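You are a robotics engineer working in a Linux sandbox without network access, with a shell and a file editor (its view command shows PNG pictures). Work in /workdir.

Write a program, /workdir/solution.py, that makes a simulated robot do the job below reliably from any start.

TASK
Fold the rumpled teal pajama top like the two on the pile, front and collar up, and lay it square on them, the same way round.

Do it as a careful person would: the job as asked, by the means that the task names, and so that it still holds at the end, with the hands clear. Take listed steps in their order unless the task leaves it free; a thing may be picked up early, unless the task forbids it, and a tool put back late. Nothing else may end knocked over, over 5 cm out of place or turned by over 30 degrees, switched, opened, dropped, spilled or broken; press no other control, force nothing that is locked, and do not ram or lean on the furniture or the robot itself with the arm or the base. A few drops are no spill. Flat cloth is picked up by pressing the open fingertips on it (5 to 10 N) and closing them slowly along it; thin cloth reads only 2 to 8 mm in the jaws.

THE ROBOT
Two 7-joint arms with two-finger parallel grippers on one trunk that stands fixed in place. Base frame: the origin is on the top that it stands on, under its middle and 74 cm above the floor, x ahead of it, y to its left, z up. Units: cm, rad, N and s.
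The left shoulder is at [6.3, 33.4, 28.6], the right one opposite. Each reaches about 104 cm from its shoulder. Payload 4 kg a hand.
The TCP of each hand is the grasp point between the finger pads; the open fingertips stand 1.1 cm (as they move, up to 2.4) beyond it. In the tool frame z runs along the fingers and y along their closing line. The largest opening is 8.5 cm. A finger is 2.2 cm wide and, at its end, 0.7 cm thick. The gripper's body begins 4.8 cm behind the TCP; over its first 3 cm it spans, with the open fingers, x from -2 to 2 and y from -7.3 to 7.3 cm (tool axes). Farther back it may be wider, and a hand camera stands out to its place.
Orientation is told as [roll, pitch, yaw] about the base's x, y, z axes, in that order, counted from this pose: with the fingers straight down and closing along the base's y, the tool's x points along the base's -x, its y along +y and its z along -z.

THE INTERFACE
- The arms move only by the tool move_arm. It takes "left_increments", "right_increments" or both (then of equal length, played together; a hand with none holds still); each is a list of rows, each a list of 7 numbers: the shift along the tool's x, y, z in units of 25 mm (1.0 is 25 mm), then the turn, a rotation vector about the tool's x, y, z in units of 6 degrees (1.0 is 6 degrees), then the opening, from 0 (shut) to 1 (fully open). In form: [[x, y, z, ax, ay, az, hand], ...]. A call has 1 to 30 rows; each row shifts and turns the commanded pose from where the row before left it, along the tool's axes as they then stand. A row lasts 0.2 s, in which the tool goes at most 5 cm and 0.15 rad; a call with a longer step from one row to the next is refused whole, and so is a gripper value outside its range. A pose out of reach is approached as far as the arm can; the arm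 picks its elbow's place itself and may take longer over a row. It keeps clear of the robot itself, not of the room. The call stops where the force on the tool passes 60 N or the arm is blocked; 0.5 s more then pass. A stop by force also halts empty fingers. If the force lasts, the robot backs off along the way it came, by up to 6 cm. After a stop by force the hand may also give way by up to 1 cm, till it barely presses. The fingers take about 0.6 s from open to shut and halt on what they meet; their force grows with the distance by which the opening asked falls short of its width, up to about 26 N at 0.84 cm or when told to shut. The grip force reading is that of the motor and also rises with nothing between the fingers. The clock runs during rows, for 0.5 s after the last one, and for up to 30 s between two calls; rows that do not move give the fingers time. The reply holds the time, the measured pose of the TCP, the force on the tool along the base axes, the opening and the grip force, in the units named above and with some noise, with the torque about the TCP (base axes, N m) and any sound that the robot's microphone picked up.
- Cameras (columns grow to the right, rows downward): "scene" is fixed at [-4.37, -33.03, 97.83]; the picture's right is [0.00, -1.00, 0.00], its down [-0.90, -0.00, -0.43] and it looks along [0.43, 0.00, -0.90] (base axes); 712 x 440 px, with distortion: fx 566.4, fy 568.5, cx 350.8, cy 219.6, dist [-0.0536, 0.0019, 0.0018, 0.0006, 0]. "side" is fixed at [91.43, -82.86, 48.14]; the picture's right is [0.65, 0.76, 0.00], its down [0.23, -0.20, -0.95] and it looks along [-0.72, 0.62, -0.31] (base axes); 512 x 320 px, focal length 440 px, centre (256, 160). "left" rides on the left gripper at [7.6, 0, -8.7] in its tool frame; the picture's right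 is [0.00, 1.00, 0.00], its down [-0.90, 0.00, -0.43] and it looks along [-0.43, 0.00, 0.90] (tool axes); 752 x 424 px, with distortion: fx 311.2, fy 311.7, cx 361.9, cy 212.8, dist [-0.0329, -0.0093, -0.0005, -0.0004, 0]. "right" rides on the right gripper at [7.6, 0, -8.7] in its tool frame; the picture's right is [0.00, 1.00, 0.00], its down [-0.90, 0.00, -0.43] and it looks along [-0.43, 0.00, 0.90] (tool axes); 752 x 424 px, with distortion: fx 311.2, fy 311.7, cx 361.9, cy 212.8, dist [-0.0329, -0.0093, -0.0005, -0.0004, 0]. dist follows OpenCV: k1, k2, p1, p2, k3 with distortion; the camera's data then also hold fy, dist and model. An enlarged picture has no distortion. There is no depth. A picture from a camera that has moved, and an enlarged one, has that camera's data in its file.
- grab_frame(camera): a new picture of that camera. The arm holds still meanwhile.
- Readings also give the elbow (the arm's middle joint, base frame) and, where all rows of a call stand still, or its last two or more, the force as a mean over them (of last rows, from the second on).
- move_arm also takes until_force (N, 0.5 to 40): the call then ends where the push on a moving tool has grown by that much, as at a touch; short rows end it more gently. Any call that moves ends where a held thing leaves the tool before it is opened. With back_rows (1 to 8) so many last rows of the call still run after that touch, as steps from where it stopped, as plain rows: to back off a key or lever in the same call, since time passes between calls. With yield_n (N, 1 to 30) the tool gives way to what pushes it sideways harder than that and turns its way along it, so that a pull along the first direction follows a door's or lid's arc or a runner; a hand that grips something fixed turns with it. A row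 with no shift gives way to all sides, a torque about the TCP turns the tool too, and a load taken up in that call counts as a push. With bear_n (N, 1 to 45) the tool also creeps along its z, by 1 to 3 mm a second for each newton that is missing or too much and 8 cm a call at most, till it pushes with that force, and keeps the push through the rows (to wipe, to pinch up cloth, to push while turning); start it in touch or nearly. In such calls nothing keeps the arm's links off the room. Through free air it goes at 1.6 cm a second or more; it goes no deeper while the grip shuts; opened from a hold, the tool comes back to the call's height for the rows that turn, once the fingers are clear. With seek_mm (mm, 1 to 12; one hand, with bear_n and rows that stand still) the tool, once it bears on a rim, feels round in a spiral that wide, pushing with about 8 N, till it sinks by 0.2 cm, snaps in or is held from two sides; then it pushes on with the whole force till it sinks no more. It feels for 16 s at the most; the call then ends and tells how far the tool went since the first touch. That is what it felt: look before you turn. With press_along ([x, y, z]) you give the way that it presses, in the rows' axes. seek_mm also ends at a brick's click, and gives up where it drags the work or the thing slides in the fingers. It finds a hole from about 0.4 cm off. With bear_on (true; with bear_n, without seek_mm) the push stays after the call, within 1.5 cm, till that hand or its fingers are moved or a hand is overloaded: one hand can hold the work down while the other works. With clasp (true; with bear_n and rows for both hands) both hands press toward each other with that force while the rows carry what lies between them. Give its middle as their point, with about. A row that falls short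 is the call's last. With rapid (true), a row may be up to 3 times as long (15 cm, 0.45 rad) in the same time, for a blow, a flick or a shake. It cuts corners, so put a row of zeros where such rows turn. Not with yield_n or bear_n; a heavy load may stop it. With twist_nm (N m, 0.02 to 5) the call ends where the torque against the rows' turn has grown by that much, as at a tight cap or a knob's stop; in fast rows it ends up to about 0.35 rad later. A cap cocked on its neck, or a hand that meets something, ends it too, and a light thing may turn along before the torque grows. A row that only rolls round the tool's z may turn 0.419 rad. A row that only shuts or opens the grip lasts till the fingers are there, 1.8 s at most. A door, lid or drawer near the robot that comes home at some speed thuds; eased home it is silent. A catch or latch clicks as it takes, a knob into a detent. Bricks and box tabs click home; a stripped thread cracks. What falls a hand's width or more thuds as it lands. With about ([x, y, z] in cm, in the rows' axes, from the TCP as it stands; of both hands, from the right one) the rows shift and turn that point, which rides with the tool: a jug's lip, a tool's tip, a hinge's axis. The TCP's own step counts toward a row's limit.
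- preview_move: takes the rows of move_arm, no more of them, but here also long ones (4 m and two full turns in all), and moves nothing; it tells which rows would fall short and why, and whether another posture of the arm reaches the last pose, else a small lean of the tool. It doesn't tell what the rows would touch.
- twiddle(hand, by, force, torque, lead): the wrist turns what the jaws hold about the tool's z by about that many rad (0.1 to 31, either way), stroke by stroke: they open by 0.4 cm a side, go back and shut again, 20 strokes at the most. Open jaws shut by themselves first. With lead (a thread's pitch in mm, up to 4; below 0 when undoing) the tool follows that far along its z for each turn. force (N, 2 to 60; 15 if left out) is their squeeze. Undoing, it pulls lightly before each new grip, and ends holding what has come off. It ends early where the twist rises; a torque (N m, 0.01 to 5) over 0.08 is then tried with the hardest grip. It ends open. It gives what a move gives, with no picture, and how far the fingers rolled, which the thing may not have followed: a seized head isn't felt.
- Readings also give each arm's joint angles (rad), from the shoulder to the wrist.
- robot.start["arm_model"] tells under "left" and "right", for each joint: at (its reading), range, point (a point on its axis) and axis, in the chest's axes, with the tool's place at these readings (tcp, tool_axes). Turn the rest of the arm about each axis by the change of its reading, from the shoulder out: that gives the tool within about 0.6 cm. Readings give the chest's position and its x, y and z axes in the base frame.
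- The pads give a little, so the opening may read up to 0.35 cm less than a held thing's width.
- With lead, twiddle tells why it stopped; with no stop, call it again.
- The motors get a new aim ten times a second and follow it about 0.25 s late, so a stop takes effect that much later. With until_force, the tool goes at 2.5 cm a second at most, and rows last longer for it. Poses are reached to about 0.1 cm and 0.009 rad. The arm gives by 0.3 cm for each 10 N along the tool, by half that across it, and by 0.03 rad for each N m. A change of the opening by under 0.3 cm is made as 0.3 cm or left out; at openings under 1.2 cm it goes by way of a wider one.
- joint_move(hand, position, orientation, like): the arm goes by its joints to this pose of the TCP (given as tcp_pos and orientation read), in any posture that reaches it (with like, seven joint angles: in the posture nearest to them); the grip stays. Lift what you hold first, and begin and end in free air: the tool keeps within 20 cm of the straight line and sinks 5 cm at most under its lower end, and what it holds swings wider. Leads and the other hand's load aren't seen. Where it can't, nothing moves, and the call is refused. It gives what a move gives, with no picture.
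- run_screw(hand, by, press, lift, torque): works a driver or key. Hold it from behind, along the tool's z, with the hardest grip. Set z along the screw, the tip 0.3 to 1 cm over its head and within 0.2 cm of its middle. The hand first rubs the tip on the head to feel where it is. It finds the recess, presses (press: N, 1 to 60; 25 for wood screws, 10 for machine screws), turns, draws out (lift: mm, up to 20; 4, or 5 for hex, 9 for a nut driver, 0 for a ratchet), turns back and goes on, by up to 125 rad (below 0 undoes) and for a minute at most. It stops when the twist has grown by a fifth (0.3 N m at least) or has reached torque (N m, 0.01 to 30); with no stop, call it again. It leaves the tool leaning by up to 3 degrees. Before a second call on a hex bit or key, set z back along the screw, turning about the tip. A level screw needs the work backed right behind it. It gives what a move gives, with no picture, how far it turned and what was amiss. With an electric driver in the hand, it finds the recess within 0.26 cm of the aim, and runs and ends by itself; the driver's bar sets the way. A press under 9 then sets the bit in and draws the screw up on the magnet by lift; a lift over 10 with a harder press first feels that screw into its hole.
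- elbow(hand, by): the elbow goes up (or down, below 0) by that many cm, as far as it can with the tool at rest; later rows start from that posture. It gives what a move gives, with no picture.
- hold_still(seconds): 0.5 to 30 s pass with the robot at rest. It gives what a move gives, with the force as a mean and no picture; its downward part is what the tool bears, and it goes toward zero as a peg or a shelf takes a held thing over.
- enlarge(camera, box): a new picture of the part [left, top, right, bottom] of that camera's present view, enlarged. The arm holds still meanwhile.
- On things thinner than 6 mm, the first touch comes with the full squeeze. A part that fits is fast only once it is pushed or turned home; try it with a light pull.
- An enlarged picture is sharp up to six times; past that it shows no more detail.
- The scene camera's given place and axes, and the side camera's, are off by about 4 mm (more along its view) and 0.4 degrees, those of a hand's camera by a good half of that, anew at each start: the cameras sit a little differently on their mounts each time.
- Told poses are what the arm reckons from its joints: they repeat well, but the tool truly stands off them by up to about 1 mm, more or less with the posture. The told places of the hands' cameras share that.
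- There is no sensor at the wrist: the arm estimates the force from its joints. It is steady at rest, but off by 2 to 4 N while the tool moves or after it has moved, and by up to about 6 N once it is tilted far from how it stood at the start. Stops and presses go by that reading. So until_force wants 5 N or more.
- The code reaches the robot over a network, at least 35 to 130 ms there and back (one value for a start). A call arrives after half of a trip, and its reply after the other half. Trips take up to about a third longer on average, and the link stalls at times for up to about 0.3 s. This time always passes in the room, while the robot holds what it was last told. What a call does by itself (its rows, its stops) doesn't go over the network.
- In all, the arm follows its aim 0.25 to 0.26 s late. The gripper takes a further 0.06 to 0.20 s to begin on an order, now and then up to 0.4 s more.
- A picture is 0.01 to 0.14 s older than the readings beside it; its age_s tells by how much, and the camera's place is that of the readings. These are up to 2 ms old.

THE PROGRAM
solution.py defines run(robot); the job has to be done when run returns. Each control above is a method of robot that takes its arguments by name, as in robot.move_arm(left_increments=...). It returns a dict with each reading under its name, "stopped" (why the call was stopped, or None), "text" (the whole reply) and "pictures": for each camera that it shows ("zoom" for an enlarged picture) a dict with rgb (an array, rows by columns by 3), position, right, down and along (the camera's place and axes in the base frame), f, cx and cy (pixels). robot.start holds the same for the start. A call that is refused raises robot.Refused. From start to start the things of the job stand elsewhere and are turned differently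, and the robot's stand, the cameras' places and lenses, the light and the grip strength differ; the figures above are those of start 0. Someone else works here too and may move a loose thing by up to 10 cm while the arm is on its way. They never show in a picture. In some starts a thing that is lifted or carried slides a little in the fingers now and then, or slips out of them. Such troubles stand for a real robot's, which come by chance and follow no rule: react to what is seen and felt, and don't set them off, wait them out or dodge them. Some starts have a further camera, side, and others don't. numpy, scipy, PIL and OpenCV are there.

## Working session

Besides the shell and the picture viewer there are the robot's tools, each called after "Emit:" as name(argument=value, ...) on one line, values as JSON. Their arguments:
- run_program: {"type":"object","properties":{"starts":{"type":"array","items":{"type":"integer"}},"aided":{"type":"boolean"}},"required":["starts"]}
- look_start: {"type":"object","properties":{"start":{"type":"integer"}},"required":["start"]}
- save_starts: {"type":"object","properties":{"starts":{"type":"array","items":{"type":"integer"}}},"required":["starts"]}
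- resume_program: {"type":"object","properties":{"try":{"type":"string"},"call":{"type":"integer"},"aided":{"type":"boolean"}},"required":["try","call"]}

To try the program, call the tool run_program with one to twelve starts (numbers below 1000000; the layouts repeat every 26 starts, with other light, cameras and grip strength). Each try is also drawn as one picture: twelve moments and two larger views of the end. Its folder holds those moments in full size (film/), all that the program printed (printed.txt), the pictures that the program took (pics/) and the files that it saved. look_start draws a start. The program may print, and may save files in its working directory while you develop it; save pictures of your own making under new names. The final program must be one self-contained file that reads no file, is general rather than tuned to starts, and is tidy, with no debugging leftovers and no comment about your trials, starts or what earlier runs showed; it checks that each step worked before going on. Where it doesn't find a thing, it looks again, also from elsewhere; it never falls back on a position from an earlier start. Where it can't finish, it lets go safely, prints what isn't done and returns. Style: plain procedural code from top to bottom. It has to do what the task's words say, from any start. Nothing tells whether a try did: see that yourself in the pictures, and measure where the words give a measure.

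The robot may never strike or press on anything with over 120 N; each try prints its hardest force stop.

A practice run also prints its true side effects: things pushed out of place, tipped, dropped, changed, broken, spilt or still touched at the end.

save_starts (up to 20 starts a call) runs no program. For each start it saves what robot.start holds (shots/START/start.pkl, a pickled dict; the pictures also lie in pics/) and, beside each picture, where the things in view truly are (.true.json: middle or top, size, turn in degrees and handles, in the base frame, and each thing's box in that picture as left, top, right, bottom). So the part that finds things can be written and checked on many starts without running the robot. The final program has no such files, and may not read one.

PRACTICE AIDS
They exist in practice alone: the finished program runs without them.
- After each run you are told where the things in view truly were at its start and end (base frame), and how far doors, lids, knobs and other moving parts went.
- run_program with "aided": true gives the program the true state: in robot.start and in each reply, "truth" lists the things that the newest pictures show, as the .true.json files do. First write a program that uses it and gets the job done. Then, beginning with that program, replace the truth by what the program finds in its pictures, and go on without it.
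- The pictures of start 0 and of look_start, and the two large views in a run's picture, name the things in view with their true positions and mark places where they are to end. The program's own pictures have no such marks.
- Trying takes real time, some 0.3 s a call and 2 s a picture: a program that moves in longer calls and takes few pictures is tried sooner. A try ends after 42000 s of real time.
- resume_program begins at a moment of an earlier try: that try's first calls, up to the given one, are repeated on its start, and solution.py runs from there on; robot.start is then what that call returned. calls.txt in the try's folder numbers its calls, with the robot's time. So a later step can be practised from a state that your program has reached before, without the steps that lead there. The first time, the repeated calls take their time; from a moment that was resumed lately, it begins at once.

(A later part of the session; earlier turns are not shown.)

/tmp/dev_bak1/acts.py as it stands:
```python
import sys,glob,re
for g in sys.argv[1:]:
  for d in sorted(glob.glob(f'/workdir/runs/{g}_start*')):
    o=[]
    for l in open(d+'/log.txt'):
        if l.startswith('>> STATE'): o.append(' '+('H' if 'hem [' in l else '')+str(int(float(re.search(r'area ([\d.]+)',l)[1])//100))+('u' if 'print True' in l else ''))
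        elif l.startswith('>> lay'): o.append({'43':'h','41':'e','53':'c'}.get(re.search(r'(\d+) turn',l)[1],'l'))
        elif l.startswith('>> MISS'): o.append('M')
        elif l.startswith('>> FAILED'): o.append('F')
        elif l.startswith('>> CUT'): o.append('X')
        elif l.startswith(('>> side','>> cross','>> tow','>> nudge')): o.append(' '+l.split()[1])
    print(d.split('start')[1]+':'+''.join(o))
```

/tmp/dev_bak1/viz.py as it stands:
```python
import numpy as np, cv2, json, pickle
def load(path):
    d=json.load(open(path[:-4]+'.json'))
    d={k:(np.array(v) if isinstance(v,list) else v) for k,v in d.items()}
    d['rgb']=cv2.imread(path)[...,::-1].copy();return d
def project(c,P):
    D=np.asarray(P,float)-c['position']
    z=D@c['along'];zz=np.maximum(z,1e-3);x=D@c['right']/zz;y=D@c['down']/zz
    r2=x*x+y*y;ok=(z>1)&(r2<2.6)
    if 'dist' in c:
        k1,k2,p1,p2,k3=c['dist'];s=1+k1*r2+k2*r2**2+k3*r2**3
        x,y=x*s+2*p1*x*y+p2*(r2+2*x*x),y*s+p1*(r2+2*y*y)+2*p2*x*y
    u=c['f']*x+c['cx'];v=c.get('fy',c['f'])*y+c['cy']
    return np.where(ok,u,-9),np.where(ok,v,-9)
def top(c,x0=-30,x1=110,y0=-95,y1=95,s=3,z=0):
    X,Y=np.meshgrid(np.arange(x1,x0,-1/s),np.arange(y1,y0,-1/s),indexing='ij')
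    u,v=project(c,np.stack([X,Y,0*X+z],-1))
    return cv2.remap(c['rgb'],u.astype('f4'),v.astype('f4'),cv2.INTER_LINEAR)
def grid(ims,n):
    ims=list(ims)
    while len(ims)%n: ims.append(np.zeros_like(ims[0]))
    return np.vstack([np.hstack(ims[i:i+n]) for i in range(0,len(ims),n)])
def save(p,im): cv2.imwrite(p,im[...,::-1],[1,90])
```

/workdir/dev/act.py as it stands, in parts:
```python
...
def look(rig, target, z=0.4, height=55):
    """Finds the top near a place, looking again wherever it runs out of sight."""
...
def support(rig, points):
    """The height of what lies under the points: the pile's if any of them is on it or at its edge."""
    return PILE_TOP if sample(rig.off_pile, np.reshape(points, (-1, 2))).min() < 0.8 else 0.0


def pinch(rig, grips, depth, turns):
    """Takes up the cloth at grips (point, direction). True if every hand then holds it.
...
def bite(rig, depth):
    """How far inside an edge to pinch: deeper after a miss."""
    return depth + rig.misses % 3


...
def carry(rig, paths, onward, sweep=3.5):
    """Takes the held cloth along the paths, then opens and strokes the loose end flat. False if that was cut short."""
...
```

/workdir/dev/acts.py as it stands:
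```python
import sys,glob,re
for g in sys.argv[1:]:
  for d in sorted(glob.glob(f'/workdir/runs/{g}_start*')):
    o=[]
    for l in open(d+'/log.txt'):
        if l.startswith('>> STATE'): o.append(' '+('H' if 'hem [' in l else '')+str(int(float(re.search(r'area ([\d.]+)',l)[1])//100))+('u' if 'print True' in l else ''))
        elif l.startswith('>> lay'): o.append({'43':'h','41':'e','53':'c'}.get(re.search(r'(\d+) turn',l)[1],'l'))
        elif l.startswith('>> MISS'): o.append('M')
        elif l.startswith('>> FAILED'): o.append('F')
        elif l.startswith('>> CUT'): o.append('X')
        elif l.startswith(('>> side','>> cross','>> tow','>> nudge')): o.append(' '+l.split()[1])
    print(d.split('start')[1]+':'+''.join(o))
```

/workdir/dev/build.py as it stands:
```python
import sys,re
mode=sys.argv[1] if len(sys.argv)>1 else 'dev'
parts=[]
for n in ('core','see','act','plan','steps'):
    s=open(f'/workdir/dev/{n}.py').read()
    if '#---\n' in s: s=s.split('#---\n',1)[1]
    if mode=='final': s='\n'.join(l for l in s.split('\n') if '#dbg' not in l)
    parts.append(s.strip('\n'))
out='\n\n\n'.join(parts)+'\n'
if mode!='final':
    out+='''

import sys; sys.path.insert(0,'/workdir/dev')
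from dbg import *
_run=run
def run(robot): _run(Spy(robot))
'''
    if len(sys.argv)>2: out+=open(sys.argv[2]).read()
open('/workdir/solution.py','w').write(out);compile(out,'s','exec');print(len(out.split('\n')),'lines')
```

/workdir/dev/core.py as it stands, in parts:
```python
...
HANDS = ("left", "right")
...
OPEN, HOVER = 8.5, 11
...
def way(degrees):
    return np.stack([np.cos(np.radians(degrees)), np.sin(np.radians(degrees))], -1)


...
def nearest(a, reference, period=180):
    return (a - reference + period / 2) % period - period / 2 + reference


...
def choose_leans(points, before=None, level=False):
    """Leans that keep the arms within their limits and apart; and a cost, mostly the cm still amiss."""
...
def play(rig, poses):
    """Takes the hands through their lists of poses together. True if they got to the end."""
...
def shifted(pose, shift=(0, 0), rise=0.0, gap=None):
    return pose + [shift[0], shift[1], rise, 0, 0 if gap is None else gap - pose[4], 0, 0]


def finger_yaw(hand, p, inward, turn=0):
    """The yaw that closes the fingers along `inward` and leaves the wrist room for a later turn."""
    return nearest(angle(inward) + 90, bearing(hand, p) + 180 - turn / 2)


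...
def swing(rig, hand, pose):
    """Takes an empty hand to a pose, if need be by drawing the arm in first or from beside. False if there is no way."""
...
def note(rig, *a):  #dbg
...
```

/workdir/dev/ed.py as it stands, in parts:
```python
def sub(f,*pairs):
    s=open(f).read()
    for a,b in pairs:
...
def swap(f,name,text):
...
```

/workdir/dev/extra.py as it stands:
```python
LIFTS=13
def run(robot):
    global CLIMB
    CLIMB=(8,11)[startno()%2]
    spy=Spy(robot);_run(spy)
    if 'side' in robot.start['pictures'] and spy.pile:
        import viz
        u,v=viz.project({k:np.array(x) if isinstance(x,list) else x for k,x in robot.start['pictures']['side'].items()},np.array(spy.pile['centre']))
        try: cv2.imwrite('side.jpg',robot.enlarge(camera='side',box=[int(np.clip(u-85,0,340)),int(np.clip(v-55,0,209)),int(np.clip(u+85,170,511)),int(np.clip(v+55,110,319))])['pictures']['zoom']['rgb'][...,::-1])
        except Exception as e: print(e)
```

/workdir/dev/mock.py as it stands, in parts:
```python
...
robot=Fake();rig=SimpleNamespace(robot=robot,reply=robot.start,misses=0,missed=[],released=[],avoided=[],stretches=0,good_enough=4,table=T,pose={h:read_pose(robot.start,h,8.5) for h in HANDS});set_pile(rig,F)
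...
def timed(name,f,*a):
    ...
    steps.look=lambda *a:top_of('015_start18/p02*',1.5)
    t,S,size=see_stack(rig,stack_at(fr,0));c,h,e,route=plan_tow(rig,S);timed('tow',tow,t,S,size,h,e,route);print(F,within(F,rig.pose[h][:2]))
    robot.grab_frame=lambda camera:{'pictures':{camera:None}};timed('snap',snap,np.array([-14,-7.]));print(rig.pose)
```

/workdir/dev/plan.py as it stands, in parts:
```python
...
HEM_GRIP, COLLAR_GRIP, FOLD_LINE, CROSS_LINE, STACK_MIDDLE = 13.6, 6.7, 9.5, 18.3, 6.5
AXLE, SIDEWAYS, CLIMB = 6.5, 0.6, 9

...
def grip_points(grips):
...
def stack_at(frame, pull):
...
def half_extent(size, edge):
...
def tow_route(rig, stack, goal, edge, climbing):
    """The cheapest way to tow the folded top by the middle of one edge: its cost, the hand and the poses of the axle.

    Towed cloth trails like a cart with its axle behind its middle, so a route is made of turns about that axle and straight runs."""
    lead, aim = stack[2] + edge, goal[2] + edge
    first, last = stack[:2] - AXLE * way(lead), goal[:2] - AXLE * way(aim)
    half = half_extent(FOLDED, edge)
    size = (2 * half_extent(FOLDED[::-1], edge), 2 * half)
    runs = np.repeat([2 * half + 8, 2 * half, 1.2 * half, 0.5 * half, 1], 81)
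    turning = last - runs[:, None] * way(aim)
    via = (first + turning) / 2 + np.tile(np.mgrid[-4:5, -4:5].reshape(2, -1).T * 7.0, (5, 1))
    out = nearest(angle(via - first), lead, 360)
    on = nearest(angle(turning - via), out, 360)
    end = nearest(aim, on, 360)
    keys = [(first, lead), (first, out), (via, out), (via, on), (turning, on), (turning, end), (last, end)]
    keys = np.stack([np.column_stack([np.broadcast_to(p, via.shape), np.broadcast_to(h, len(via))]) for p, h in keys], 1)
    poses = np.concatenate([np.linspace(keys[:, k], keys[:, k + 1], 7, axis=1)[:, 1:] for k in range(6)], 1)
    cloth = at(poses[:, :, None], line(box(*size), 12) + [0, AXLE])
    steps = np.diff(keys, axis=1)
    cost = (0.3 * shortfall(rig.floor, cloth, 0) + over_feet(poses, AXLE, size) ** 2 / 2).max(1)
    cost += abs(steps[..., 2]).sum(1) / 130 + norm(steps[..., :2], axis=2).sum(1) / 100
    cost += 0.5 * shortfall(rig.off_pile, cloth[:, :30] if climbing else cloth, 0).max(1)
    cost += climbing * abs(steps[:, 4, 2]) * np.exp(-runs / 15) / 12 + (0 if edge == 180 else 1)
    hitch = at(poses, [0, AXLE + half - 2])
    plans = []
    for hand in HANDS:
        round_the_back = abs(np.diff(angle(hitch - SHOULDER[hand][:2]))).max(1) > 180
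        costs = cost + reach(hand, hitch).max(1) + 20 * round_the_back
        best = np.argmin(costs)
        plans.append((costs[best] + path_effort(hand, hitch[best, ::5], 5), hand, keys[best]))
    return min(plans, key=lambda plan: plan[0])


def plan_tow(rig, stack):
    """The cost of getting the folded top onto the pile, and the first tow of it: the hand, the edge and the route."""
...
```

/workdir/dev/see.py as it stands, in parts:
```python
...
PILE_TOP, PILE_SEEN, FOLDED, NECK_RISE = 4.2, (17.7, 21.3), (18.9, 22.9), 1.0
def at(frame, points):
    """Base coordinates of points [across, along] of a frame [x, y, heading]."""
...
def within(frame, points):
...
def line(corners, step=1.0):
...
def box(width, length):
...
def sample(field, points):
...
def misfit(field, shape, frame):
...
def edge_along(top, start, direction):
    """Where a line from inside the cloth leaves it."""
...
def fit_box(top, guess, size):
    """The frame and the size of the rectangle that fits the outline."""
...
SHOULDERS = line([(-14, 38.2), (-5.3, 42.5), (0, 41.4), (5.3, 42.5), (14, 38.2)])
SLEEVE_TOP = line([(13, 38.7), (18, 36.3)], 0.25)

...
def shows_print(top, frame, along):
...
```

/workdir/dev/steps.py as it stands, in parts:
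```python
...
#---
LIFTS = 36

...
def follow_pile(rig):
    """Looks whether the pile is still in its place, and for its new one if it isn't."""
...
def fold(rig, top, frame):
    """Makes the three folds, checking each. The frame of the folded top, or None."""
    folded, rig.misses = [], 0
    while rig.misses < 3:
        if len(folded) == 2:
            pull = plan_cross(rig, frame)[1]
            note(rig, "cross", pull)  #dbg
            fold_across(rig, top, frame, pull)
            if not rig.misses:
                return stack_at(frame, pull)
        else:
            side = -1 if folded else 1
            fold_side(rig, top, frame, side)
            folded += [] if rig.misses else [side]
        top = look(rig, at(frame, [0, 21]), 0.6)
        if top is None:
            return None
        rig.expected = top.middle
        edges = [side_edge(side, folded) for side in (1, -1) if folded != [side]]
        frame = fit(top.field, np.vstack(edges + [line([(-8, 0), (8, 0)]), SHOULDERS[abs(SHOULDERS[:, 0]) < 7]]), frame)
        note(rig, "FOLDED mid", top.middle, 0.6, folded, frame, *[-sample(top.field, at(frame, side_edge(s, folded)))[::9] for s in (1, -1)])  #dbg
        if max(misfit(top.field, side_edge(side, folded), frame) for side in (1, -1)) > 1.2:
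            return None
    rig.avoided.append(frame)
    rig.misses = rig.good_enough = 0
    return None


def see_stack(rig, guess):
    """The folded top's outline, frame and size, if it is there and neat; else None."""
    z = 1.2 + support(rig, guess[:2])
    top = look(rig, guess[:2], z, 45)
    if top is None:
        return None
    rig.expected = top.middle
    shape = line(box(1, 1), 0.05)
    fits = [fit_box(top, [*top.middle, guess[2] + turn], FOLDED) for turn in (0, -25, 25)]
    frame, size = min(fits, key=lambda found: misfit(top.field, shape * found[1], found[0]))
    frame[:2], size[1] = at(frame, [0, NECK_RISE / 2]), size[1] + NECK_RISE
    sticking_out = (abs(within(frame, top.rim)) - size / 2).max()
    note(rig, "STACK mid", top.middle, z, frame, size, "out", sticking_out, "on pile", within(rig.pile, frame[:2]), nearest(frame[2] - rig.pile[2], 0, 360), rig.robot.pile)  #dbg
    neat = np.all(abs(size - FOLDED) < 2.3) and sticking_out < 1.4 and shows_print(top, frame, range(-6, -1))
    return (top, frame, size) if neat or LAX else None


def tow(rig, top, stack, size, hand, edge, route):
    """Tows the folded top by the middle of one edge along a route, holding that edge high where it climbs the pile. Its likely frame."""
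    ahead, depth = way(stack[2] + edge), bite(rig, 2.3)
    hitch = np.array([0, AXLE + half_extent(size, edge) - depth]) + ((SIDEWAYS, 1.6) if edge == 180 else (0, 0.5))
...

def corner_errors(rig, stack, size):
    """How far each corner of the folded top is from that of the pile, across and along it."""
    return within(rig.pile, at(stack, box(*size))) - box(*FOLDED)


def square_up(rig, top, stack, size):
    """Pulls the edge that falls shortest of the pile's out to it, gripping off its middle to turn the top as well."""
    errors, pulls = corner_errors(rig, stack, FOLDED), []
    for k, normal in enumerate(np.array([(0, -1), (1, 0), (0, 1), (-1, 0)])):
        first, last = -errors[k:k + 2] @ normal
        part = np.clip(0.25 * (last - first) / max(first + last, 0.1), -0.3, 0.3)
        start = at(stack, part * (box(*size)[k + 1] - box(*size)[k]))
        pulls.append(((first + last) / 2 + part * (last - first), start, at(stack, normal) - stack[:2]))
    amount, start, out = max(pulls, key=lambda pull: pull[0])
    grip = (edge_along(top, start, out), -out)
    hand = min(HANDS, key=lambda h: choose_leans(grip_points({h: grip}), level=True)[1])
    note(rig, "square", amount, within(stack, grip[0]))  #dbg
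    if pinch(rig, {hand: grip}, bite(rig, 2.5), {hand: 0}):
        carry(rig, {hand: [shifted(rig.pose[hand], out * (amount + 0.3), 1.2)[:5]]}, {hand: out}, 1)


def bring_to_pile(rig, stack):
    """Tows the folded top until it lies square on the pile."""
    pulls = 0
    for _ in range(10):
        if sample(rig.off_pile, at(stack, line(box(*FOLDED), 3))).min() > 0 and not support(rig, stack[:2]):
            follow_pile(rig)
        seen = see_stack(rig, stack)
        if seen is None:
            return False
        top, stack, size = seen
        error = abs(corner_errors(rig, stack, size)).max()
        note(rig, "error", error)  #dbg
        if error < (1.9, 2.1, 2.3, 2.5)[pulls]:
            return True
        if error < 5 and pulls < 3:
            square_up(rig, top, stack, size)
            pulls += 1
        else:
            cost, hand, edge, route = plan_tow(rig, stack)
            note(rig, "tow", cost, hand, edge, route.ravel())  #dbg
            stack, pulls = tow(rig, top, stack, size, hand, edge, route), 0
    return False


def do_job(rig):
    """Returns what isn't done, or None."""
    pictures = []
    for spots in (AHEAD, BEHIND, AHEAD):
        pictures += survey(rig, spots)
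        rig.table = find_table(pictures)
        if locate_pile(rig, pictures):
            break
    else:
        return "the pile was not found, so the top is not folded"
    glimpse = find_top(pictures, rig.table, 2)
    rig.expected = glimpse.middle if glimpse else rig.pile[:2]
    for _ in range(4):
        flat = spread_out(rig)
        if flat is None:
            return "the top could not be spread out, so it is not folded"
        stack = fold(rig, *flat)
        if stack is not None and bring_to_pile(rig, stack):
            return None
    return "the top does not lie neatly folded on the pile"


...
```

View /tmp/a.jpg

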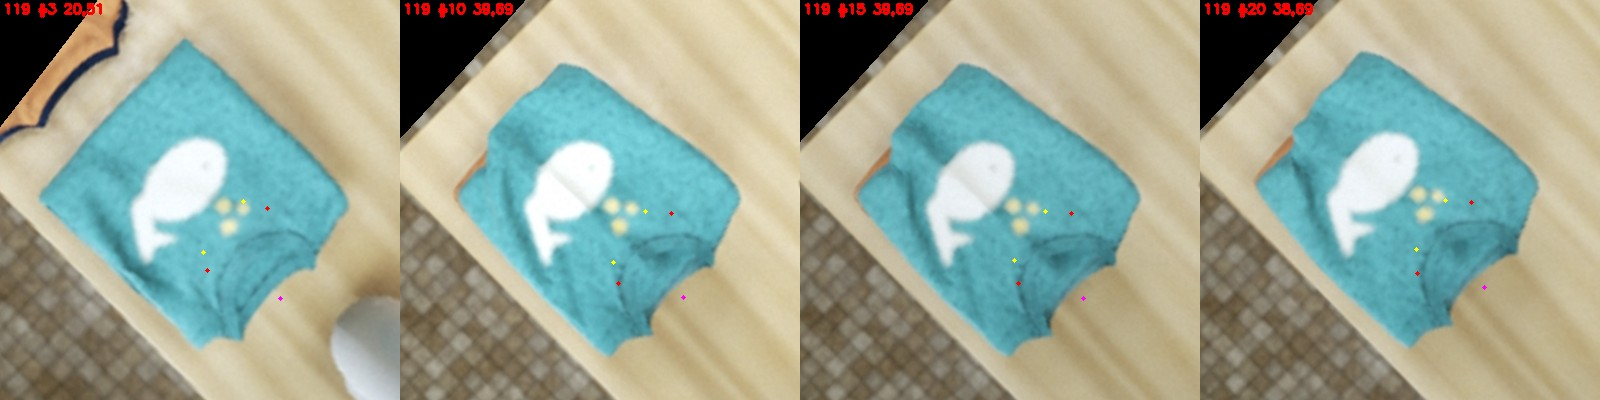

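```bash
cd /workdir/dev; cat > /tmp/e.py <<'EOF'
from ed import *
swap('steps.py','see_stack','''
def see_stack(rig, guess):
    """The folded top's outline, frame and size, how far cloth sticks out of it and its collar is off its middle; None if it has come apart."""
    z = 1.2 + support(rig, guess[:2])
    top = look(rig, guess[:2], z, 45)
    if top is None:
        return None
    rig.expected = top.middle
    shape = line(box(1, 1), 0.05)
    fits = [fit_box(top, [*top.middle, guess[2] + turn], FOLDED) for turn in (0, -25, 25)]
    frame, size = min(fits, key=lambda found: misfit(top.field, shape * found[1], found[0]))
    frame[:2], size[1] = at(frame, [0, NECK_RISE / 2]), size[1] + NECK_RISE
    sticking_out = (abs(within(frame, top.rim)) - size / 2).max()
    shifts = [(a, b + size[1] / 2 - 42.5) for a in np.arange(-3, 3.1, 0.25) for b in np.arange(-1.5, 1.6, 0.25)]
    collar = min(shifts, key=lambda shift: misfit(top.field, COLLAR + shift, frame))[0]
    note(rig, "STACK mid", top.middle, z, frame, size, "out", sticking_out, "on pile", within(rig.pile, frame[:2]), nearest(frame[2] - rig.pile[2], 0, 360), "collar", collar)  #dbg
    if np.all(abs(size - FOLDED) < 2.8) and sticking_out < 2 and shows_print(top, frame, range(-6, -1)):
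        return SimpleNamespace(top=top, frame=frame, size=size, sticking_out=sticking_out, collar=collar)
    return None
''')
swap('steps.py','tow','''
def tow(rig, stack, hand, edge, route):
    """Tows the folded top by the middle of one edge along a route, holding that edge high where it climbs the pile. Its likely frame."""
    lead, depth = stack.frame + [0, 0, edge], bite(rig, 2.3)
    balance = (0.45 + 0.3 * np.clip(stack.collar, -1.5, 1.5), 1.6) if edge == 180 else (0, 0.5)
    hitch = np.add([0, AXLE + half_extent(stack.size, edge) - depth], balance)
    grip = (edge_along(stack.top, at(lead, [hitch[0], 5]), way(lead[2])), -way(lead[2]))
    if not pinch(rig, {hand: grip}, depth, {hand: route[:, 2].max() + route[:, 2].min() - 2 * route[0, 2]}):
        return stack.frame
    yaw = rig.pose[hand][3] - route[0, 2]
    poses = line(route * [1, 1, 0.3], 2.5) / [1, 1, 0.3]
    points = at(poses, hitch)
    heights = np.interp(sample(rig.off_pile, points), [2.5, 6], [PILE_TOP + 1.5, 2.5])
    ground, onward = support(rig, at(route[-1], [0, AXLE])), way(route[-1, 2])
    lowering = [(0, 2)]
    if ground:
        lowering = [(3.5, CLIMB), (1, 5), (0, 2)]
        left, rim = norm(points - points[-1], axis=1), 2 * half_extent(FOLDED, edge) - 1
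        heights = np.maximum(heights, np.interp(left, [8, rim - 4, rim, rim + 5], [ground + CLIMB, 14, 12, 2.5]))[left > 4.5]
    path = [np.array([*point, z, yaw + pose[2], 0]) for point, z, pose in zip(points, heights, poses)]
    path += [np.array([*(points[-1] - short * onward), ground + z, yaw + route[-1, 2], 0]) for short, z in lowering]
    if carry(rig, {hand: path}, {hand: onward}, 0) and ground:
        smooth(rig, hand)
        return rig.pile
    heading = rig.pose[hand][3] - yaw
    return np.array([*(rig.pose[hand][:2] - (hitch[1] - AXLE + 1) * way(heading)), heading - edge])
''')
sub('steps.py',('def tow(rig, stack','''def smooth(rig, hand):
    """Smooths the top on the pile: the fingers touch it along its middle and spread a little."""
    yaw = finger_yaw(hand, rig.pile, way(rig.pile[2] + 90))
    points = [np.array([*at(rig.pile, [0, b]), PILE_TOP + 0.8, yaw, 3]) for b in (-6.5, 0, 6.5)]
    poses = [np.array([*point, *choose_leans({hand: point}, level=True)[0][hand]]) for point in points]
    poses = [shifted(pose, rise=1.1 * np.sin(np.radians(norm(pose[5:])))) for pose in poses]
    touch = ((5, 3), (5, 3), (1.5, 3), (0, 3), (0, 3), (0, 6), (0, 6), (5, 6))
    if swing(rig, hand, shifted(poses[0], rise=HOVER)):
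        play(rig, {hand: [shifted(pose, rise=rise, gap=gap) for pose in poses for rise, gap in touch]})
        play(rig, {hand: [shifted(rig.pose[hand], rise=7)]})


def tow(rig, stack'''))
swap('steps.py','corner_errors','''
def corner_errors(rig, frame, size):
    """How far each corner of the folded top is from that of the pile, across and along it."""
    return within(rig.pile, at(frame, box(*size))) - box(*FOLDED)
''')
swap('steps.py','square_up','''
def square_up(rig, stack):
    """Pulls the edge that falls shortest of the pile's out to it, gripping off its middle to turn the top as well."""
    errors, sides, pulls = corner_errors(rig, stack.frame, FOLDED), np.diff(box(*stack.size), axis=0), []
    for k, normal in enumerate(np.array([(0, -1), (1, 0), (0, 1), (-1, 0)])):
        first, last = -errors[k:k + 2] @ normal
        part = np.clip(0.25 * (last - first) / max(first + last, 0.1), -0.2, 0.2)
        pulls.append(((first + last) / 2 + part * (last - first), at(stack.frame, part * sides[k]), at(stack.frame, normal) - stack.frame[:2]))
    amount, start, out = max(pulls, key=lambda pull: pull[0])
    grip = (edge_along(stack.top, start, out), -out)
    hand = min(HANDS, key=lambda h: choose_leans(grip_points({h: grip}), level=True)[1])
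    note(rig, "square", amount, within(stack.frame, grip[0]))  #dbg
    if pinch(rig, {hand: grip}, bite(rig, 2.5), {hand: 0}):
        carry(rig, {hand: [shifted(rig.pose[hand], out * (amount + extra), 1.2)[:5] for extra in (1.2, 0.3)]}, {hand: out}, 0)
''')
swap('steps.py','bring_to_pile','''
def bring_to_pile(rig, frame):
    """Tows the folded top onto the pile. True if it then lies there neat and square."""
    pulls = 0
    for _ in range(9):
        if sample(rig.off_pile, at(frame, line(box(*FOLDED), 3))).min() > 0 and not support(rig, frame[:2]):
            follow_pile(rig)
        stack = see_stack(rig, frame)
        if stack is None:
            return False
        frame, error = stack.frame, abs(corner_errors(rig, stack.frame, stack.size)).max()
        note(rig, "error", error, rig.robot.pile)  #dbg
        if error > 5:
            _, hand, edge, route = plan_tow(rig, frame)
            note(rig, "tow", _, hand, edge, route.ravel())  #dbg
            frame = tow(rig, stack, hand, edge, route)
        elif error > 2.3 and pulls < 3:
            square_up(rig, stack)
            pulls += 1
        else:
            return error < 2.5 and abs(stack.size - FOLDED).max() < 2.3 and stack.sticking_out < 1.5 and abs(stack.collar) < 3
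    return False
''')
sub('steps.py',("SHOULDERS[abs(SHOULDERS[:, 0]) < 7]","COLLAR"),("LIFTS = 36","LIFTS, ROUNDS = 80, 8"),("    for _ in range(4):\n        flat","    for _ in range(ROUNDS):\n        flat"),
('''        stack = fold(rig, *flat)
        if stack is not None and bring_to_pile(rig, stack):''','''        frame = fold(rig, *flat)
        if frame is not None and bring_to_pile(rig, frame):'''))
sub('see.py',("SLEEVE_TOP =","COLLAR = SHOULDERS[abs(SHOULDERS[:, 0]) < 7.5]\nSLEEVE_TOP ="))
sub('plan.py',("AXLE, SIDEWAYS, CLIMB = 6.5, 0.6, 9","AXLE, CLIMB = 6.5, 9"),
("runs = np.repeat([2 * half + 8, 2 * half, 1.2 * half, 0.5 * half, 1], 81)","runs = np.repeat([2 * half + 10, 2 * half + 4, 2 * half, 1.2 * half, 0.5 * half, 1], 81)"),
(".T * 7.0, (5, 1))",".T * 7.0, (6, 1))"),
('''    cost += climbing * abs(steps[:, 4, 2]) * np.exp(-runs / 15) / 12 + (0 if edge == 180 else 1)
    hitch = at(poses, [0, AXLE + half - 2])
''','''    hitch = at(poses, [0, AXLE + half - 2])
    raised = np.clip((2 * half + 4 - norm(hitch - hitch[:, -1:], axis=2)) / 4, 0, 1)
    turns_raised = np.sum(abs(np.diff(poses[..., 2], prepend=lead)) * raised, 1)
    cost += climbing * (abs(steps[:, 4, 2]) * np.exp(-runs / 15) + turns_raised) / 15 + (0 if edge == 180 else 1.5)
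'''))
EOF
PYTHONPATH=. python3 /tmp/e.py
python3 - <<'EOF'
import re
s=open('/workdir/dev/mock.py').read()
s=s.replace("t,S,size=see_stack(rig,stack_at(fr,0));c,h,e,route=plan_tow(rig,S);timed('tow',tow,t,S,size,h,e,route)","S=see_stack(rig,stack_at(fr,0));c,h,e,route=plan_tow(rig,S.frame);timed('tow',tow,S,h,e,route);timed('sq',square_up,S)")
open('/workdir/dev/mock.py','w').write(s)
EOF
python3 mock.py 2>&1 | tail -8 | cut -c1-200; echo "LIFTS=20" > extra.py; python3 build.py dev extra.py
```

```text
[-6.7  2.3]
>> STACK mid [31.6 -7.7] 1.2 [ 31.   -7.3 152.1] [19.1 21.3] out 0.47 on pile [-20.   54.7] 16.08 collar -1.0
== tow [ 84.2 -30.9 136. ] 0.0s 95 rows
>> square 55.18 [  0.2 -10.9]
== sq None 0.0s 32 rows
[ 84.2 -30.9 136. ] [-59.8  17. ]
== snap None 0.0s 2 rows
{'left': array([ 30.4,  62.1,  32. , 230. ,   4.5,   9.6,  11.5]), 'right': array([-11.2, -10.6,  42.4, 307.6,   8.5,  -8.8,  11.5])}
1275 lines
```

Emit:
run_program(starts=[80,92,97,83,102,81,87,94,101,95,103,84], aided=true)

```text
start 80: the program ran to its end; ended at 1162 s after 319 calls; force stops 0; side effects: none; picture: runs/053_start80/film.png
truly, at the start (base frame, cm): teal pajama top middle [29.5, -18.0, 2.2], its own corners (two of the hem, then the upper outer ends) [[34.8, -19.8, 0.3], [28.8, -18.2, 0.2], [31.4, -11.3, 0.1], [24.8, -29.4, 0.2]], the middle of its top edge [23.8, -17.4, 0.2], 22% lying open; folded pajama top middle [45.3, 1.0, 3.1], turned 46.0 degrees; folded pajama top middle [44.7, 1.4, 1.0], turned 44.0 degrees
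truly, at the end (base frame, cm): teal pajama top middle [23.3, -15.8, 0.5], its own corners (two of the hem, then the upper outer ends) [[-3.7, -16.9, 0.2], [12.8, 9.7, 0.8], [37.8, -13.0, 3.1], [18.6, -33.8, 0.2]], the middle of its top edge [39.9, -26.6, 0.2], 87% lying open
Not done: the top could not be spread out, so it is not folded

start 92: the program ran to its end; ended at 1284 s after 365 calls; force stops 0; side effects: none; picture: runs/053_start92/film.png
truly, at the start (base frame, cm): teal pajama top middle [32.1, -13.3, 2.2], its own corners (two of the hem, then the upper outer ends) [[37.5, -14.4, 0.3], [31.4, -13.5, 0.2], [33.1, -6.3, 0.1], [28.9, -25.2, 0.2]], the middle of its top edge [26.3, -13.4, 0.2], 22% lying open; folded pajama top middle [52.4, 1.0, 3.1], turned 46.0 degrees; folded pajama top middle [51.8, 1.4, 1.0], turned 44.0 degrees
truly, at the end (base frame, cm): teal pajama top middle [19.3, -1.7, 1.3], its own corners (two of the hem, then the upper outer ends) [[28.5, -25.4, 0.7], [25.4, -0.8, 0.1], [7.0, 21.4, 1.3], [28.1, -13.7, 0.7]], the middle of its top edge [20.0, 1.1, 2.2], 36% lying open
Not done: the top could not be spread out, so it is not folded

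start 97: the program ran to its end; ended at 1308 s after 414 calls; force stops 1, the hardest at 78 N; side effects: none; picture: runs/053_start97/film.png
truly, at the start (base frame, cm): teal pajama top middle [34.6, -14.2, 2.2], its own corners (two of the hem, then the upper outer ends) [[39.8, -16.3, 0.3], [33.9, -14.3, 0.2], [36.9, -7.6, 0.1], [29.3, -25.3, 0.2]], the middle of its top edge [28.9, -13.3, 0.2], 22% lying open; folded pajama top middle [52.4, 1.0, 3.1], turned 46.0 degrees; folded pajama top middle [51.8, 1.4, 1.0], turned 44.0 degrees
truly, at the end (base frame, cm): teal pajama top middle [52.7, 0.3, 5.4], its own corners (two of the hem, then the upper outer ends) [[44.8, 2.4, 5.1], [50.3, 7.4, 4.8], [53.0, 7.1, 5.5], [54.0, -2.1, 4.7]], the middle of its top edge [44.2, 9.5, 3.8], 30% lying open; folded pajama top middle [52.4, 1.0, 3.1], turned 46.0 degrees; folded pajama top middle [51.8, 1.4, 1.0], turned 44.0 degrees
The top lies folded on the pile.

start 83: the program ran to its end; ended at 667 s after 204 calls; force stops 1, the hardest at 70 N; side effects: none; picture: runs/053_start83/film.png
truly, at the start (base frame, cm): teal pajama top middle [38.1, -29.4, 2.2], its own corners (two of the hem, then the upper outer ends) [[42.5, -32.8, 0.3], [37.4, -29.3, 0.2], [42.0, -23.6, 0.1], [30.0, -38.7, 0.2]], the middle of its top edge [32.9, -27.0, 0.2], 22% lying open; folded pajama top middle [59.5, -6.1, 3.1], turned 46.0 degrees; folded pajama top middle [58.8, -5.7, 1.0], turned 44.0 degrees
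truly, at the end (base frame, cm): teal pajama top middle [60.6, -7.5, 5.6], its own corners (two of the hem, then the upper outer ends) [[53.7, -2.7, 4.8], [56.8, -0.4, 4.4], [65.3, 1.3, 4.1], [62.3, -9.3, 4.9]], the middle of its top edge [51.3, 0.6, 4.8], 29% lying open; folded pajama top middle [59.5, -6.1, 3.1], turned 46.0 degrees; folded pajama top middle [58.8, -5.7, 1.0], turned 44.0 degrees
The top lies folded on the pile.

start 102: the program ran to its end; ended at 1142 s after 367 calls; force stops 0; side effects: pajama top is still touched; picture: runs/053_start102/film.png
truly, at the start (base frame, cm): teal pajama top middle [23.6, -2.2, 2.2], its own corners (two of the hem, then the upper outer ends) [[28.6, 0.3, 0.3], [23.2, -2.8, 0.2], [20.1, 3.9, 0.1], [28.4, -13.5, 0.2]], the middle of its top edge [19.1, -5.8, 0.2], 22% lying open; folded pajama top middle [26.4, 27.7, 3.1], turned 91.0 degrees; folded pajama top middle [25.6, 27.6, 1.0], turned 89.0 degrees
truly, at the end (base frame, cm): teal pajama top middle [7.5, -4.7, 1.0], its own corners (two of the hem, then the upper outer ends) [[-3.4, -21.6, 4.0], [16.6, -22.0, 0.5], [19.9, 14.2, 0.7], [19.5, -9.8, 0.7]], the middle of its top edge [8.9, 13.3, 1.4], 49% lying open
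Not done: the top could not be spread out, so it is not folded

start 81: the program ran to its end; ended at 581 s after 180 calls; force stops 0; side effects: none; picture: runs/053_start81/film.png
truly, at the start (base frame, cm): teal pajama top middle [53.3, -49.8, 2.2], its own corners (two of the hem, then the upper outer ends) [[58.3, -52.1, 0.3], [52.6, -49.9, 0.2], [55.8, -43.3, 0.1], [47.5, -60.7, 0.2]], the middle of its top edge [47.6, -48.7, 0.2], 22% lying open
truly, at the end (base frame, cm): teal pajama top middle [81.9, -34.6, 5.4], its own corners (two of the hem, then the upper outer ends) [[72.8, -31.1, 4.9], [78.0, -24.8, 4.9], [82.1, -28.5, 5.2], [77.9, -39.9, 5.1]], the middle of its top edge [75.2, -26.0, 4.3], 27% lying open; folded pajama top middle [80.7, -34.4, 3.1], turned 46.0 degrees; folded pajama top middle [80.0, -34.0, 1.0], turned 44.0 degrees
The top lies folded on the pile.

start 87: the program ran to its end; ended at 482 s after 164 calls; force stops 0; side effects: none; picture: runs/053_start87/film.png
truly, at the start (base frame, cm): teal pajama top middle [30.9, -26.2, 2.2], its own corners (two of the hem, then the upper outer ends) [[33.1, -31.3, 0.3], [30.4, -25.7, 0.2], [37.2, -23.1, 0.1], [19.3, -30.2, 0.2]], the middle of its top edge [27.6, -21.5, 0.2], 22% lying open; folded pajama top middle [57.7, -26.4, 3.1], turned 1.0 degrees; folded pajama top middle [57.6, -25.6, 1.0], turned -1.0 degrees
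truly, at the end (base frame, cm): teal pajama top middle [57.1, -27.8, 5.3], its own corners (two of the hem, then the upper outer ends) [[53.0, -22.7, 4.9], [60.2, -22.6, 5.0], [53.1, -22.1, 5.2], [60.7, -21.4, 5.5]], the middle of its top edge [58.2, -14.9, 4.4], 31% lying open; folded pajama top middle [57.7, -26.6, 3.1], turned 1.0 degrees; folded pajama top middle [57.6, -25.6, 1.0], turned -1.0 degrees
The top lies folded on the pile.

start 94: the program ran to its end; ended at 497 s after 158 calls; force stops 0; side effects: none; picture: runs/053_start94/film.png
truly, at the start (base frame, cm): teal pajama top middle [23.0, -14.1, 2.2], its own corners (two of the hem, then the upper outer ends) [[27.1, -17.9, 0.3], [22.3, -14.0, 0.2], [27.4, -8.7, 0.1], [14.1, -22.7, 0.2]], the middle of its top edge [17.9, -11.3, 0.2], 22% lying open; folded pajama top middle [52.7, -21.4, 3.1], turned 1.0 degrees; folded pajama top middle [52.6, -20.6, 1.0], turned -1.0 degrees
truly, at the end (base frame, cm): teal pajama top middle [52.5, -23.1, 5.3], its own corners (two of the hem, then the upper outer ends) [[48.9, -17.4, 5.1], [56.6, -17.4, 5.2], [55.1, -18.5, 4.6], [45.8, -17.9, 5.4]], the middle of its top edge [52.6, -10.4, 4.3], 31% lying open; folded pajama top middle [52.7, -21.4, 3.1], turned 1.0 degrees; folded pajama top middle [52.6, -20.6, 1.0], turned -1.0 degrees
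The top lies folded on the pile.

start 101: the program ran to its end; ended at 1122 s after 332 calls; force stops 0; side effects: none; picture: runs/053_start101/film.png
truly, at the start (base frame, cm): teal pajama top middle [43.5, 2.9, 2.2], its own corners (two of the hem, then the upper outer ends) [[47.8, 6.3, 0.3], [43.2, 2.2, 0.2], [38.9, 8.1, 0.1], [50.5, -7.3, 0.2]], the middle of its top edge [39.9, -1.6, 0.2], 22% lying open; folded pajama top middle [46.4, 27.7, 3.1], turned 91.0 degrees; folded pajama top middle [45.6, 27.6, 1.0], turned 89.0 degrees
truly, at the end (base frame, cm): teal pajama top middle [28.2, -8.2, 0.8], its own corners (two of the hem, then the upper outer ends) [[24.1, -30.2, 0.7], [37.2, -12.9, 1.8], [8.1, 9.5, 1.2], [49.9, -10.3, 0.6]], the middle of its top edge [30.7, 7.6, 0.7], 62% lying open
Not done: the top could not be spread out, so it is not folded

start 95: the program ran to its end; ended at 363 s after 117 calls; force stops 0; side effects: none; picture: runs/053_start95/film.png
truly, at the start (base frame, cm): teal pajama top middle [54.6, 45.9, 2.2], its own corners (two of the hem, then the upper outer ends) [[57.3, 50.8, 0.3], [54.6, 45.2, 0.2], [48.3, 49.0, 0.1], [64.9, 39.2, 0.2]], the middle of its top edge [53.0, 40.4, 0.2], 22% lying open; folded pajama top middle [45.0, 70.1, 3.1], turned 136.0 degrees; folded pajama top middle [44.5, 69.5, 1.0], turned 134.0 degrees
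truly, at the end (base frame, cm): teal pajama top middle [46.5, 71.2, 5.4], its own corners (two of the hem, then the upper outer ends) [[43.8, 62.8, 5.0], [39.1, 66.8, 5.1], [45.1, 75.1, 5.5], [50.1, 65.3, 5.6]], the middle of its top edge [38.0, 62.7, 4.3], 29% lying open; folded pajama top middle [45.0, 70.1, 3.1], turned 136.0 degrees; folded pajama top middle [44.5, 69.5, 1.0], turned 134.0 degrees
The top lies folded on the pile.

start 103: the program ran to its end; ended at 1209 s after 371 calls; force stops 0; side effects: none; picture: runs/053_start103/film.png
truly, at the start (base frame, cm): teal pajama top middle [44.4, 25.9, 2.2], its own corners (two of the hem, then the upper outer ends) [[45.2, 31.4, 0.3], [44.7, 25.2, 0.2], [37.5, 26.5, 0.1], [56.5, 23.3, 0.2]], the middle of its top edge [44.9, 20.1, 0.2], 22% lying open; folded pajama top middle [27.3, 45.3, 3.1], turned 136.0 degrees; folded pajama top middle [26.9, 44.7, 1.0], turned 134.0 degrees
truly, at the end (base frame, cm): teal pajama top middle [39.6, 2.5, 1.6], its own corners (two of the hem, then the upper outer ends) [[60.6, 13.7, 0.2], [44.3, 15.8, 0.2], [26.1, -7.7, 0.3], [38.5, -0.3, 0.1]], the middle of its top edge [25.7, -9.3, 0.8], 37% lying open
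Not done: the top could not be spread out, so it is not folded

start 84: the program ran to its end; ended at 1110 s after 338 calls; force stops 0; side effects: none; picture: runs/053_start84/film.png
truly, at the start (base frame, cm): teal pajama top middle [20.0, 16.0, 2.2], its own corners (two of the hem, then the upper outer ends) [[16.4, 20.2, 0.3], [20.6, 15.7, 0.2], [14.8, 11.2, 0.1], [29.9, 23.2, 0.2]], the middle of its top edge [24.5, 12.5, 0.2], 22% lying open
truly, at the end (base frame, cm): teal pajama top middle [-11.8, 22.2, 5.6], its own corners (two of the hem, then the upper outer ends) [[-6.7, 16.9, 5.2], [-11.8, 16.0, 5.6], [-14.8, 19.6, 5.1], [-9.0, 18.8, 4.6]], the middle of its top edge [-12.2, 9.4, 4.0], 28% lying open; folded pajama top middle [-12.7, 21.4, 3.1], turned -179.0 degrees; folded pajama top middle [-12.6, 20.6, 1.0], turned 179.0 degrees
The top lies folded on the pile.
```

```bash
cd /workdir/dev; sed -i "s/'>> tow','>> nudge'/'>> tow','>> square'/" acts.py; python3 acts.py 053; python3 land.py 053 2>&1 | sed -E 's/whale \[[^]]*\] //; s/hem \[[^]]*\] //; s/  +/ /g' | cut -c5-200; grep -B6 -A4 -i -E "^#.*(force|block)" /workdir/runs/053_start{97,83}/log.txt | cut -c19-190
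```

```text
101: 3c 5e 7c 5e H11uh H13 side side cross 4c 4c 6e 8e 8e 8c 5e 9e H10h H13e H10h H13uh H14 side side cross tow 5c 5e 8e 9
102: 3c 6eX 5c 4eX 7c 6e 7c 5eX 6c 4e 7c 4eX 6c 5e 10e 8e 6c 5eX 5c 5e 7
103: 3c 4c 5e 9e H10h H13 H14 side side cross tow tow tow 4c 4c 5e 9e 5c 5e 7c 5e 7c 5e 8e H9h H13 H14 side side crossMF cross tow 5c 5
80: 3c 5cX 5e 4c 3cMF 3c 5e 9e 5c 6e 9e H10h H13uhX H12h H13 H13e H10h H12h H13MF H13MF H13
81: 3c 4e 7c 5e 7c 5e 9e H11h H14 side side crossMF cross tow
83: 3c 3c 5e 10e 8e 8c 5e H10h H14uh H14 side side cross tow
84: 3cX 3c 4e 8e 5c 5e 7e 8e H10h H13uh H13MF H13 side side cross tow square 4c 4c 6e H9h H13 side side cross tow square
87: 3cF 3c 5e 11e H11h H13 H14 side side crossMF cross tow
92: 3c 4c 5e 10e 9e 8c 6e H11h H14uhX H11h H11e H9h H13uh H14 side side cross 4c 6e 8e 5c 4e 8e 6c 5
94: 3cF 3c 4e 7c 5e 8e 9e H10h H14 side side cross tow
95: 3c 4c 4e H10h H14 side side cross tow
97: 3cX 4cX 4e H10h H14uh H14 H14 side side crossMF cross tow 4c 5e 10e 6cX 4cX 6e 8e 11e H10h H14 H14 side side crossX tow tow tow
start101 l -90 size [19.6 23.6] neck [ 0. 11.5] grip [7.9 0.3] 0.35 lean [-0. 1.] -> [24.7 18.1] [-3.34 -0.11] 28.46 out 3.87
start103 l -90 size [18.2 23.3] neck [ 0.8 10.7] grip [ 7. -0.1] 0.35 lean [0. 0.] -> [-17.1 -14.8] [-40.99 -20.22] 51.07 out 61.1
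start103 l -90 size [17.9 23.4] neck [ 1.9 10.7] grip [7.5 0.2] 0.32 lean [0. 0.] -> [75.7 6.1] [ 4.99 11.01] 87.7 out 20.77
start81 r 180 size [18.7 22.3] neck [ 0.9 10.2] grip [-0.6 -9.4] 0.33 lean [0. 0.] -> [18.2 21.9] [ 1.02 -0.23] -3.93 out 1.07
start83 r 180 size [20.7 22.9] neck [-2.2 10.9] grip [-0.1 -9.9] 0.36 lean [0. 0.] -> [19.7 22.8] [-0.25 -0.46] -5.27 out 1.01
start84 r 180 size [18.4 23.3] neck [ 0.3 10.8] grip [-0.1 -9.9] 0.36 lean [0. 0.] -> [16.2 23.4] [-0.45 0.17] 4.36 out 1.95
start84 r 180 size [17.5 23.1] neck [-0.6 11.3] grip [-0.4 -9.5] 0.36 lean [0. 0.] -> [16.9 23.8] [-1.02 0.34] 2.57 out 0.74
start87 r 180 size [19.3 24.7] neck [ 0.8 11.6] grip [ -0.6 -10.4] 0.37 lean [0. 0.] -> [19. 24.6] [-0.25 -0.26] -1.82 out 0.21
start94 r 180 size [18.7 24.7] neck [-0.8 11.2] grip [ -0.3 -10.1] 0.49 lean [0. 0.] -> [18.6 24.4] [ 0.36 -0.46] -0.8 out 0.4
start95 l 180 size [18.7 22.9] neck [-0.7 10.9] grip [-0.7 -9.5] 0.33 lean [0. 0.] -> [18.5 22.9] [ 0.11 -0.68] -2.09 out 0.95
start97 l 180 size [19.6 22.9] neck [ 0.4 10.5] grip [-0.6 -9.7] 0.35 lean [0. 0.] -> [19.6 23.6] [0.11 0.63] -0.66 out 1.06
start97/log.txt-     r [32.04, -33.81, 2.81] [   0.    6. -128.] F [1.0, -3.2, 10.8] gap 0.58 2.4 q [-0.3  0.5 -0.2  2.5 -0.1  0.   1.2]
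start97/log.txt-#148 move_arm t=483.5 (+7.3, 26 rows) real 109s 
start97/log.txt-     l [12.63, -0.36, 15.14] [ 2. 20. 53.] F [1.8, 1.4, -0.4] gap 4.48 0.1 q [ 1.1  0.2  0.   2.3 -0.6  0.6  1.7]
start97/log.txt-     r [4.56, -12.33, 15.03] [   5.    1. -128.] F [-0.9, -1.7, -3.0] gap 4.54 0.0 q [ 1.2  0.1 -0.6  2.4  0.2  0.7 -1. ]
start97/log.txt-REFUSED joint_move it found no way there; nothing moved
start97/log.txt-REFUSED joint_move it found no way there; nothing moved
start97/log.txt:#149 joint_move t=485.9 (+2.4, 0 rows) real 2s stopped (right hand): the force on the tool passed its limit at 78 N (the readings are from after the stop) (
start97/log.txt-     r [5.85, -13.37, 19.41] [   4.   -9. -117.] F [2.7, 2.5, -1.4] gap 4.54 0.0 q [ 1.3  0.  -0.3  2.3  0.   1.  -0.5]
start97/log.txt-     ! stops so far: 1, the hardest at 78 N
start97/log.txt-     ! stopped (right hand): the force on the tool passed its limit at 78 N (the readings are from after the stop) (hand on the other arm); the commanded po
start97/log.txt-#150 joint_move t=492.8 (+6.9, 0 rows) real 5s 

start83/log.txt-     l [32.55, 30.55, 2.8] [ -0.   7. 125.] F [-1.9, 3.9, 9.0] gap 0.29 22.7 q [-0.2  0.5 -0.2  2.5  0.5  0.   0.5]
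start83/log.txt-     r [41.74, 19.14, 2.88] [  0.  16. -55.] F [3.8, -3.1, 4.8] gap 0.15 22.4 q [ 0.8  1.  -0.1  1.2 -0.3  0.9  1.5]
start83/log.txt-#181 move_arm t=599.4 (+7.1, 28 rows) real 113s 
start83/log.txt-     l [4.53, 10.88, 15.04] [ -5.   2. 125.] F [-1.1, 1.7, -2.5] gap 4.56 0.0 q [-0.3 -0.8 -1.3  2.4 -0.8  1.2  0.4]
start83/log.txt-     r [12.25, -1.31, 15.22] [ -3.  20. -56.] F [0.9, -0.9, 2.7] gap 4.48 0.1 q [ 1.1  0.2  0.1  2.3 -0.6  0.6  1.7]
start83/log.txt-REFUSED joint_move it found no way there; nothing moved
start83/log.txt:#182 joint_move t=601.5 (+2.1, 0 rows) real 1s stopped (right hand): the force on the tool passed its limit at 70 N (the readings are from after the stop) (
start83/log.txt-     l [5.72, 11.03, 20.72] [  1.  -9. 147.] F [14.3, 9.4, 5.7] gap 4.56 0.1 q [-0.6 -0.7 -1.2  2.2 -0.7  1.5  0.3]
start83/log.txt-     ! stops so far: 1, the hardest at 70 N
start83/log.txt-     ! stopped (right hand): the force on the tool passed its limit at 70 N (the readings are from after the stop) (hand on the other arm); the commanded po
start83/log.txt-#183 joint_move t=607.6 (+6.1, 0 rows) real 5s 
```

```bash
cd /workdir/dev; python3 seq.py 8 200 32 '053_*:STACK'
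```

```text
(no output)
```

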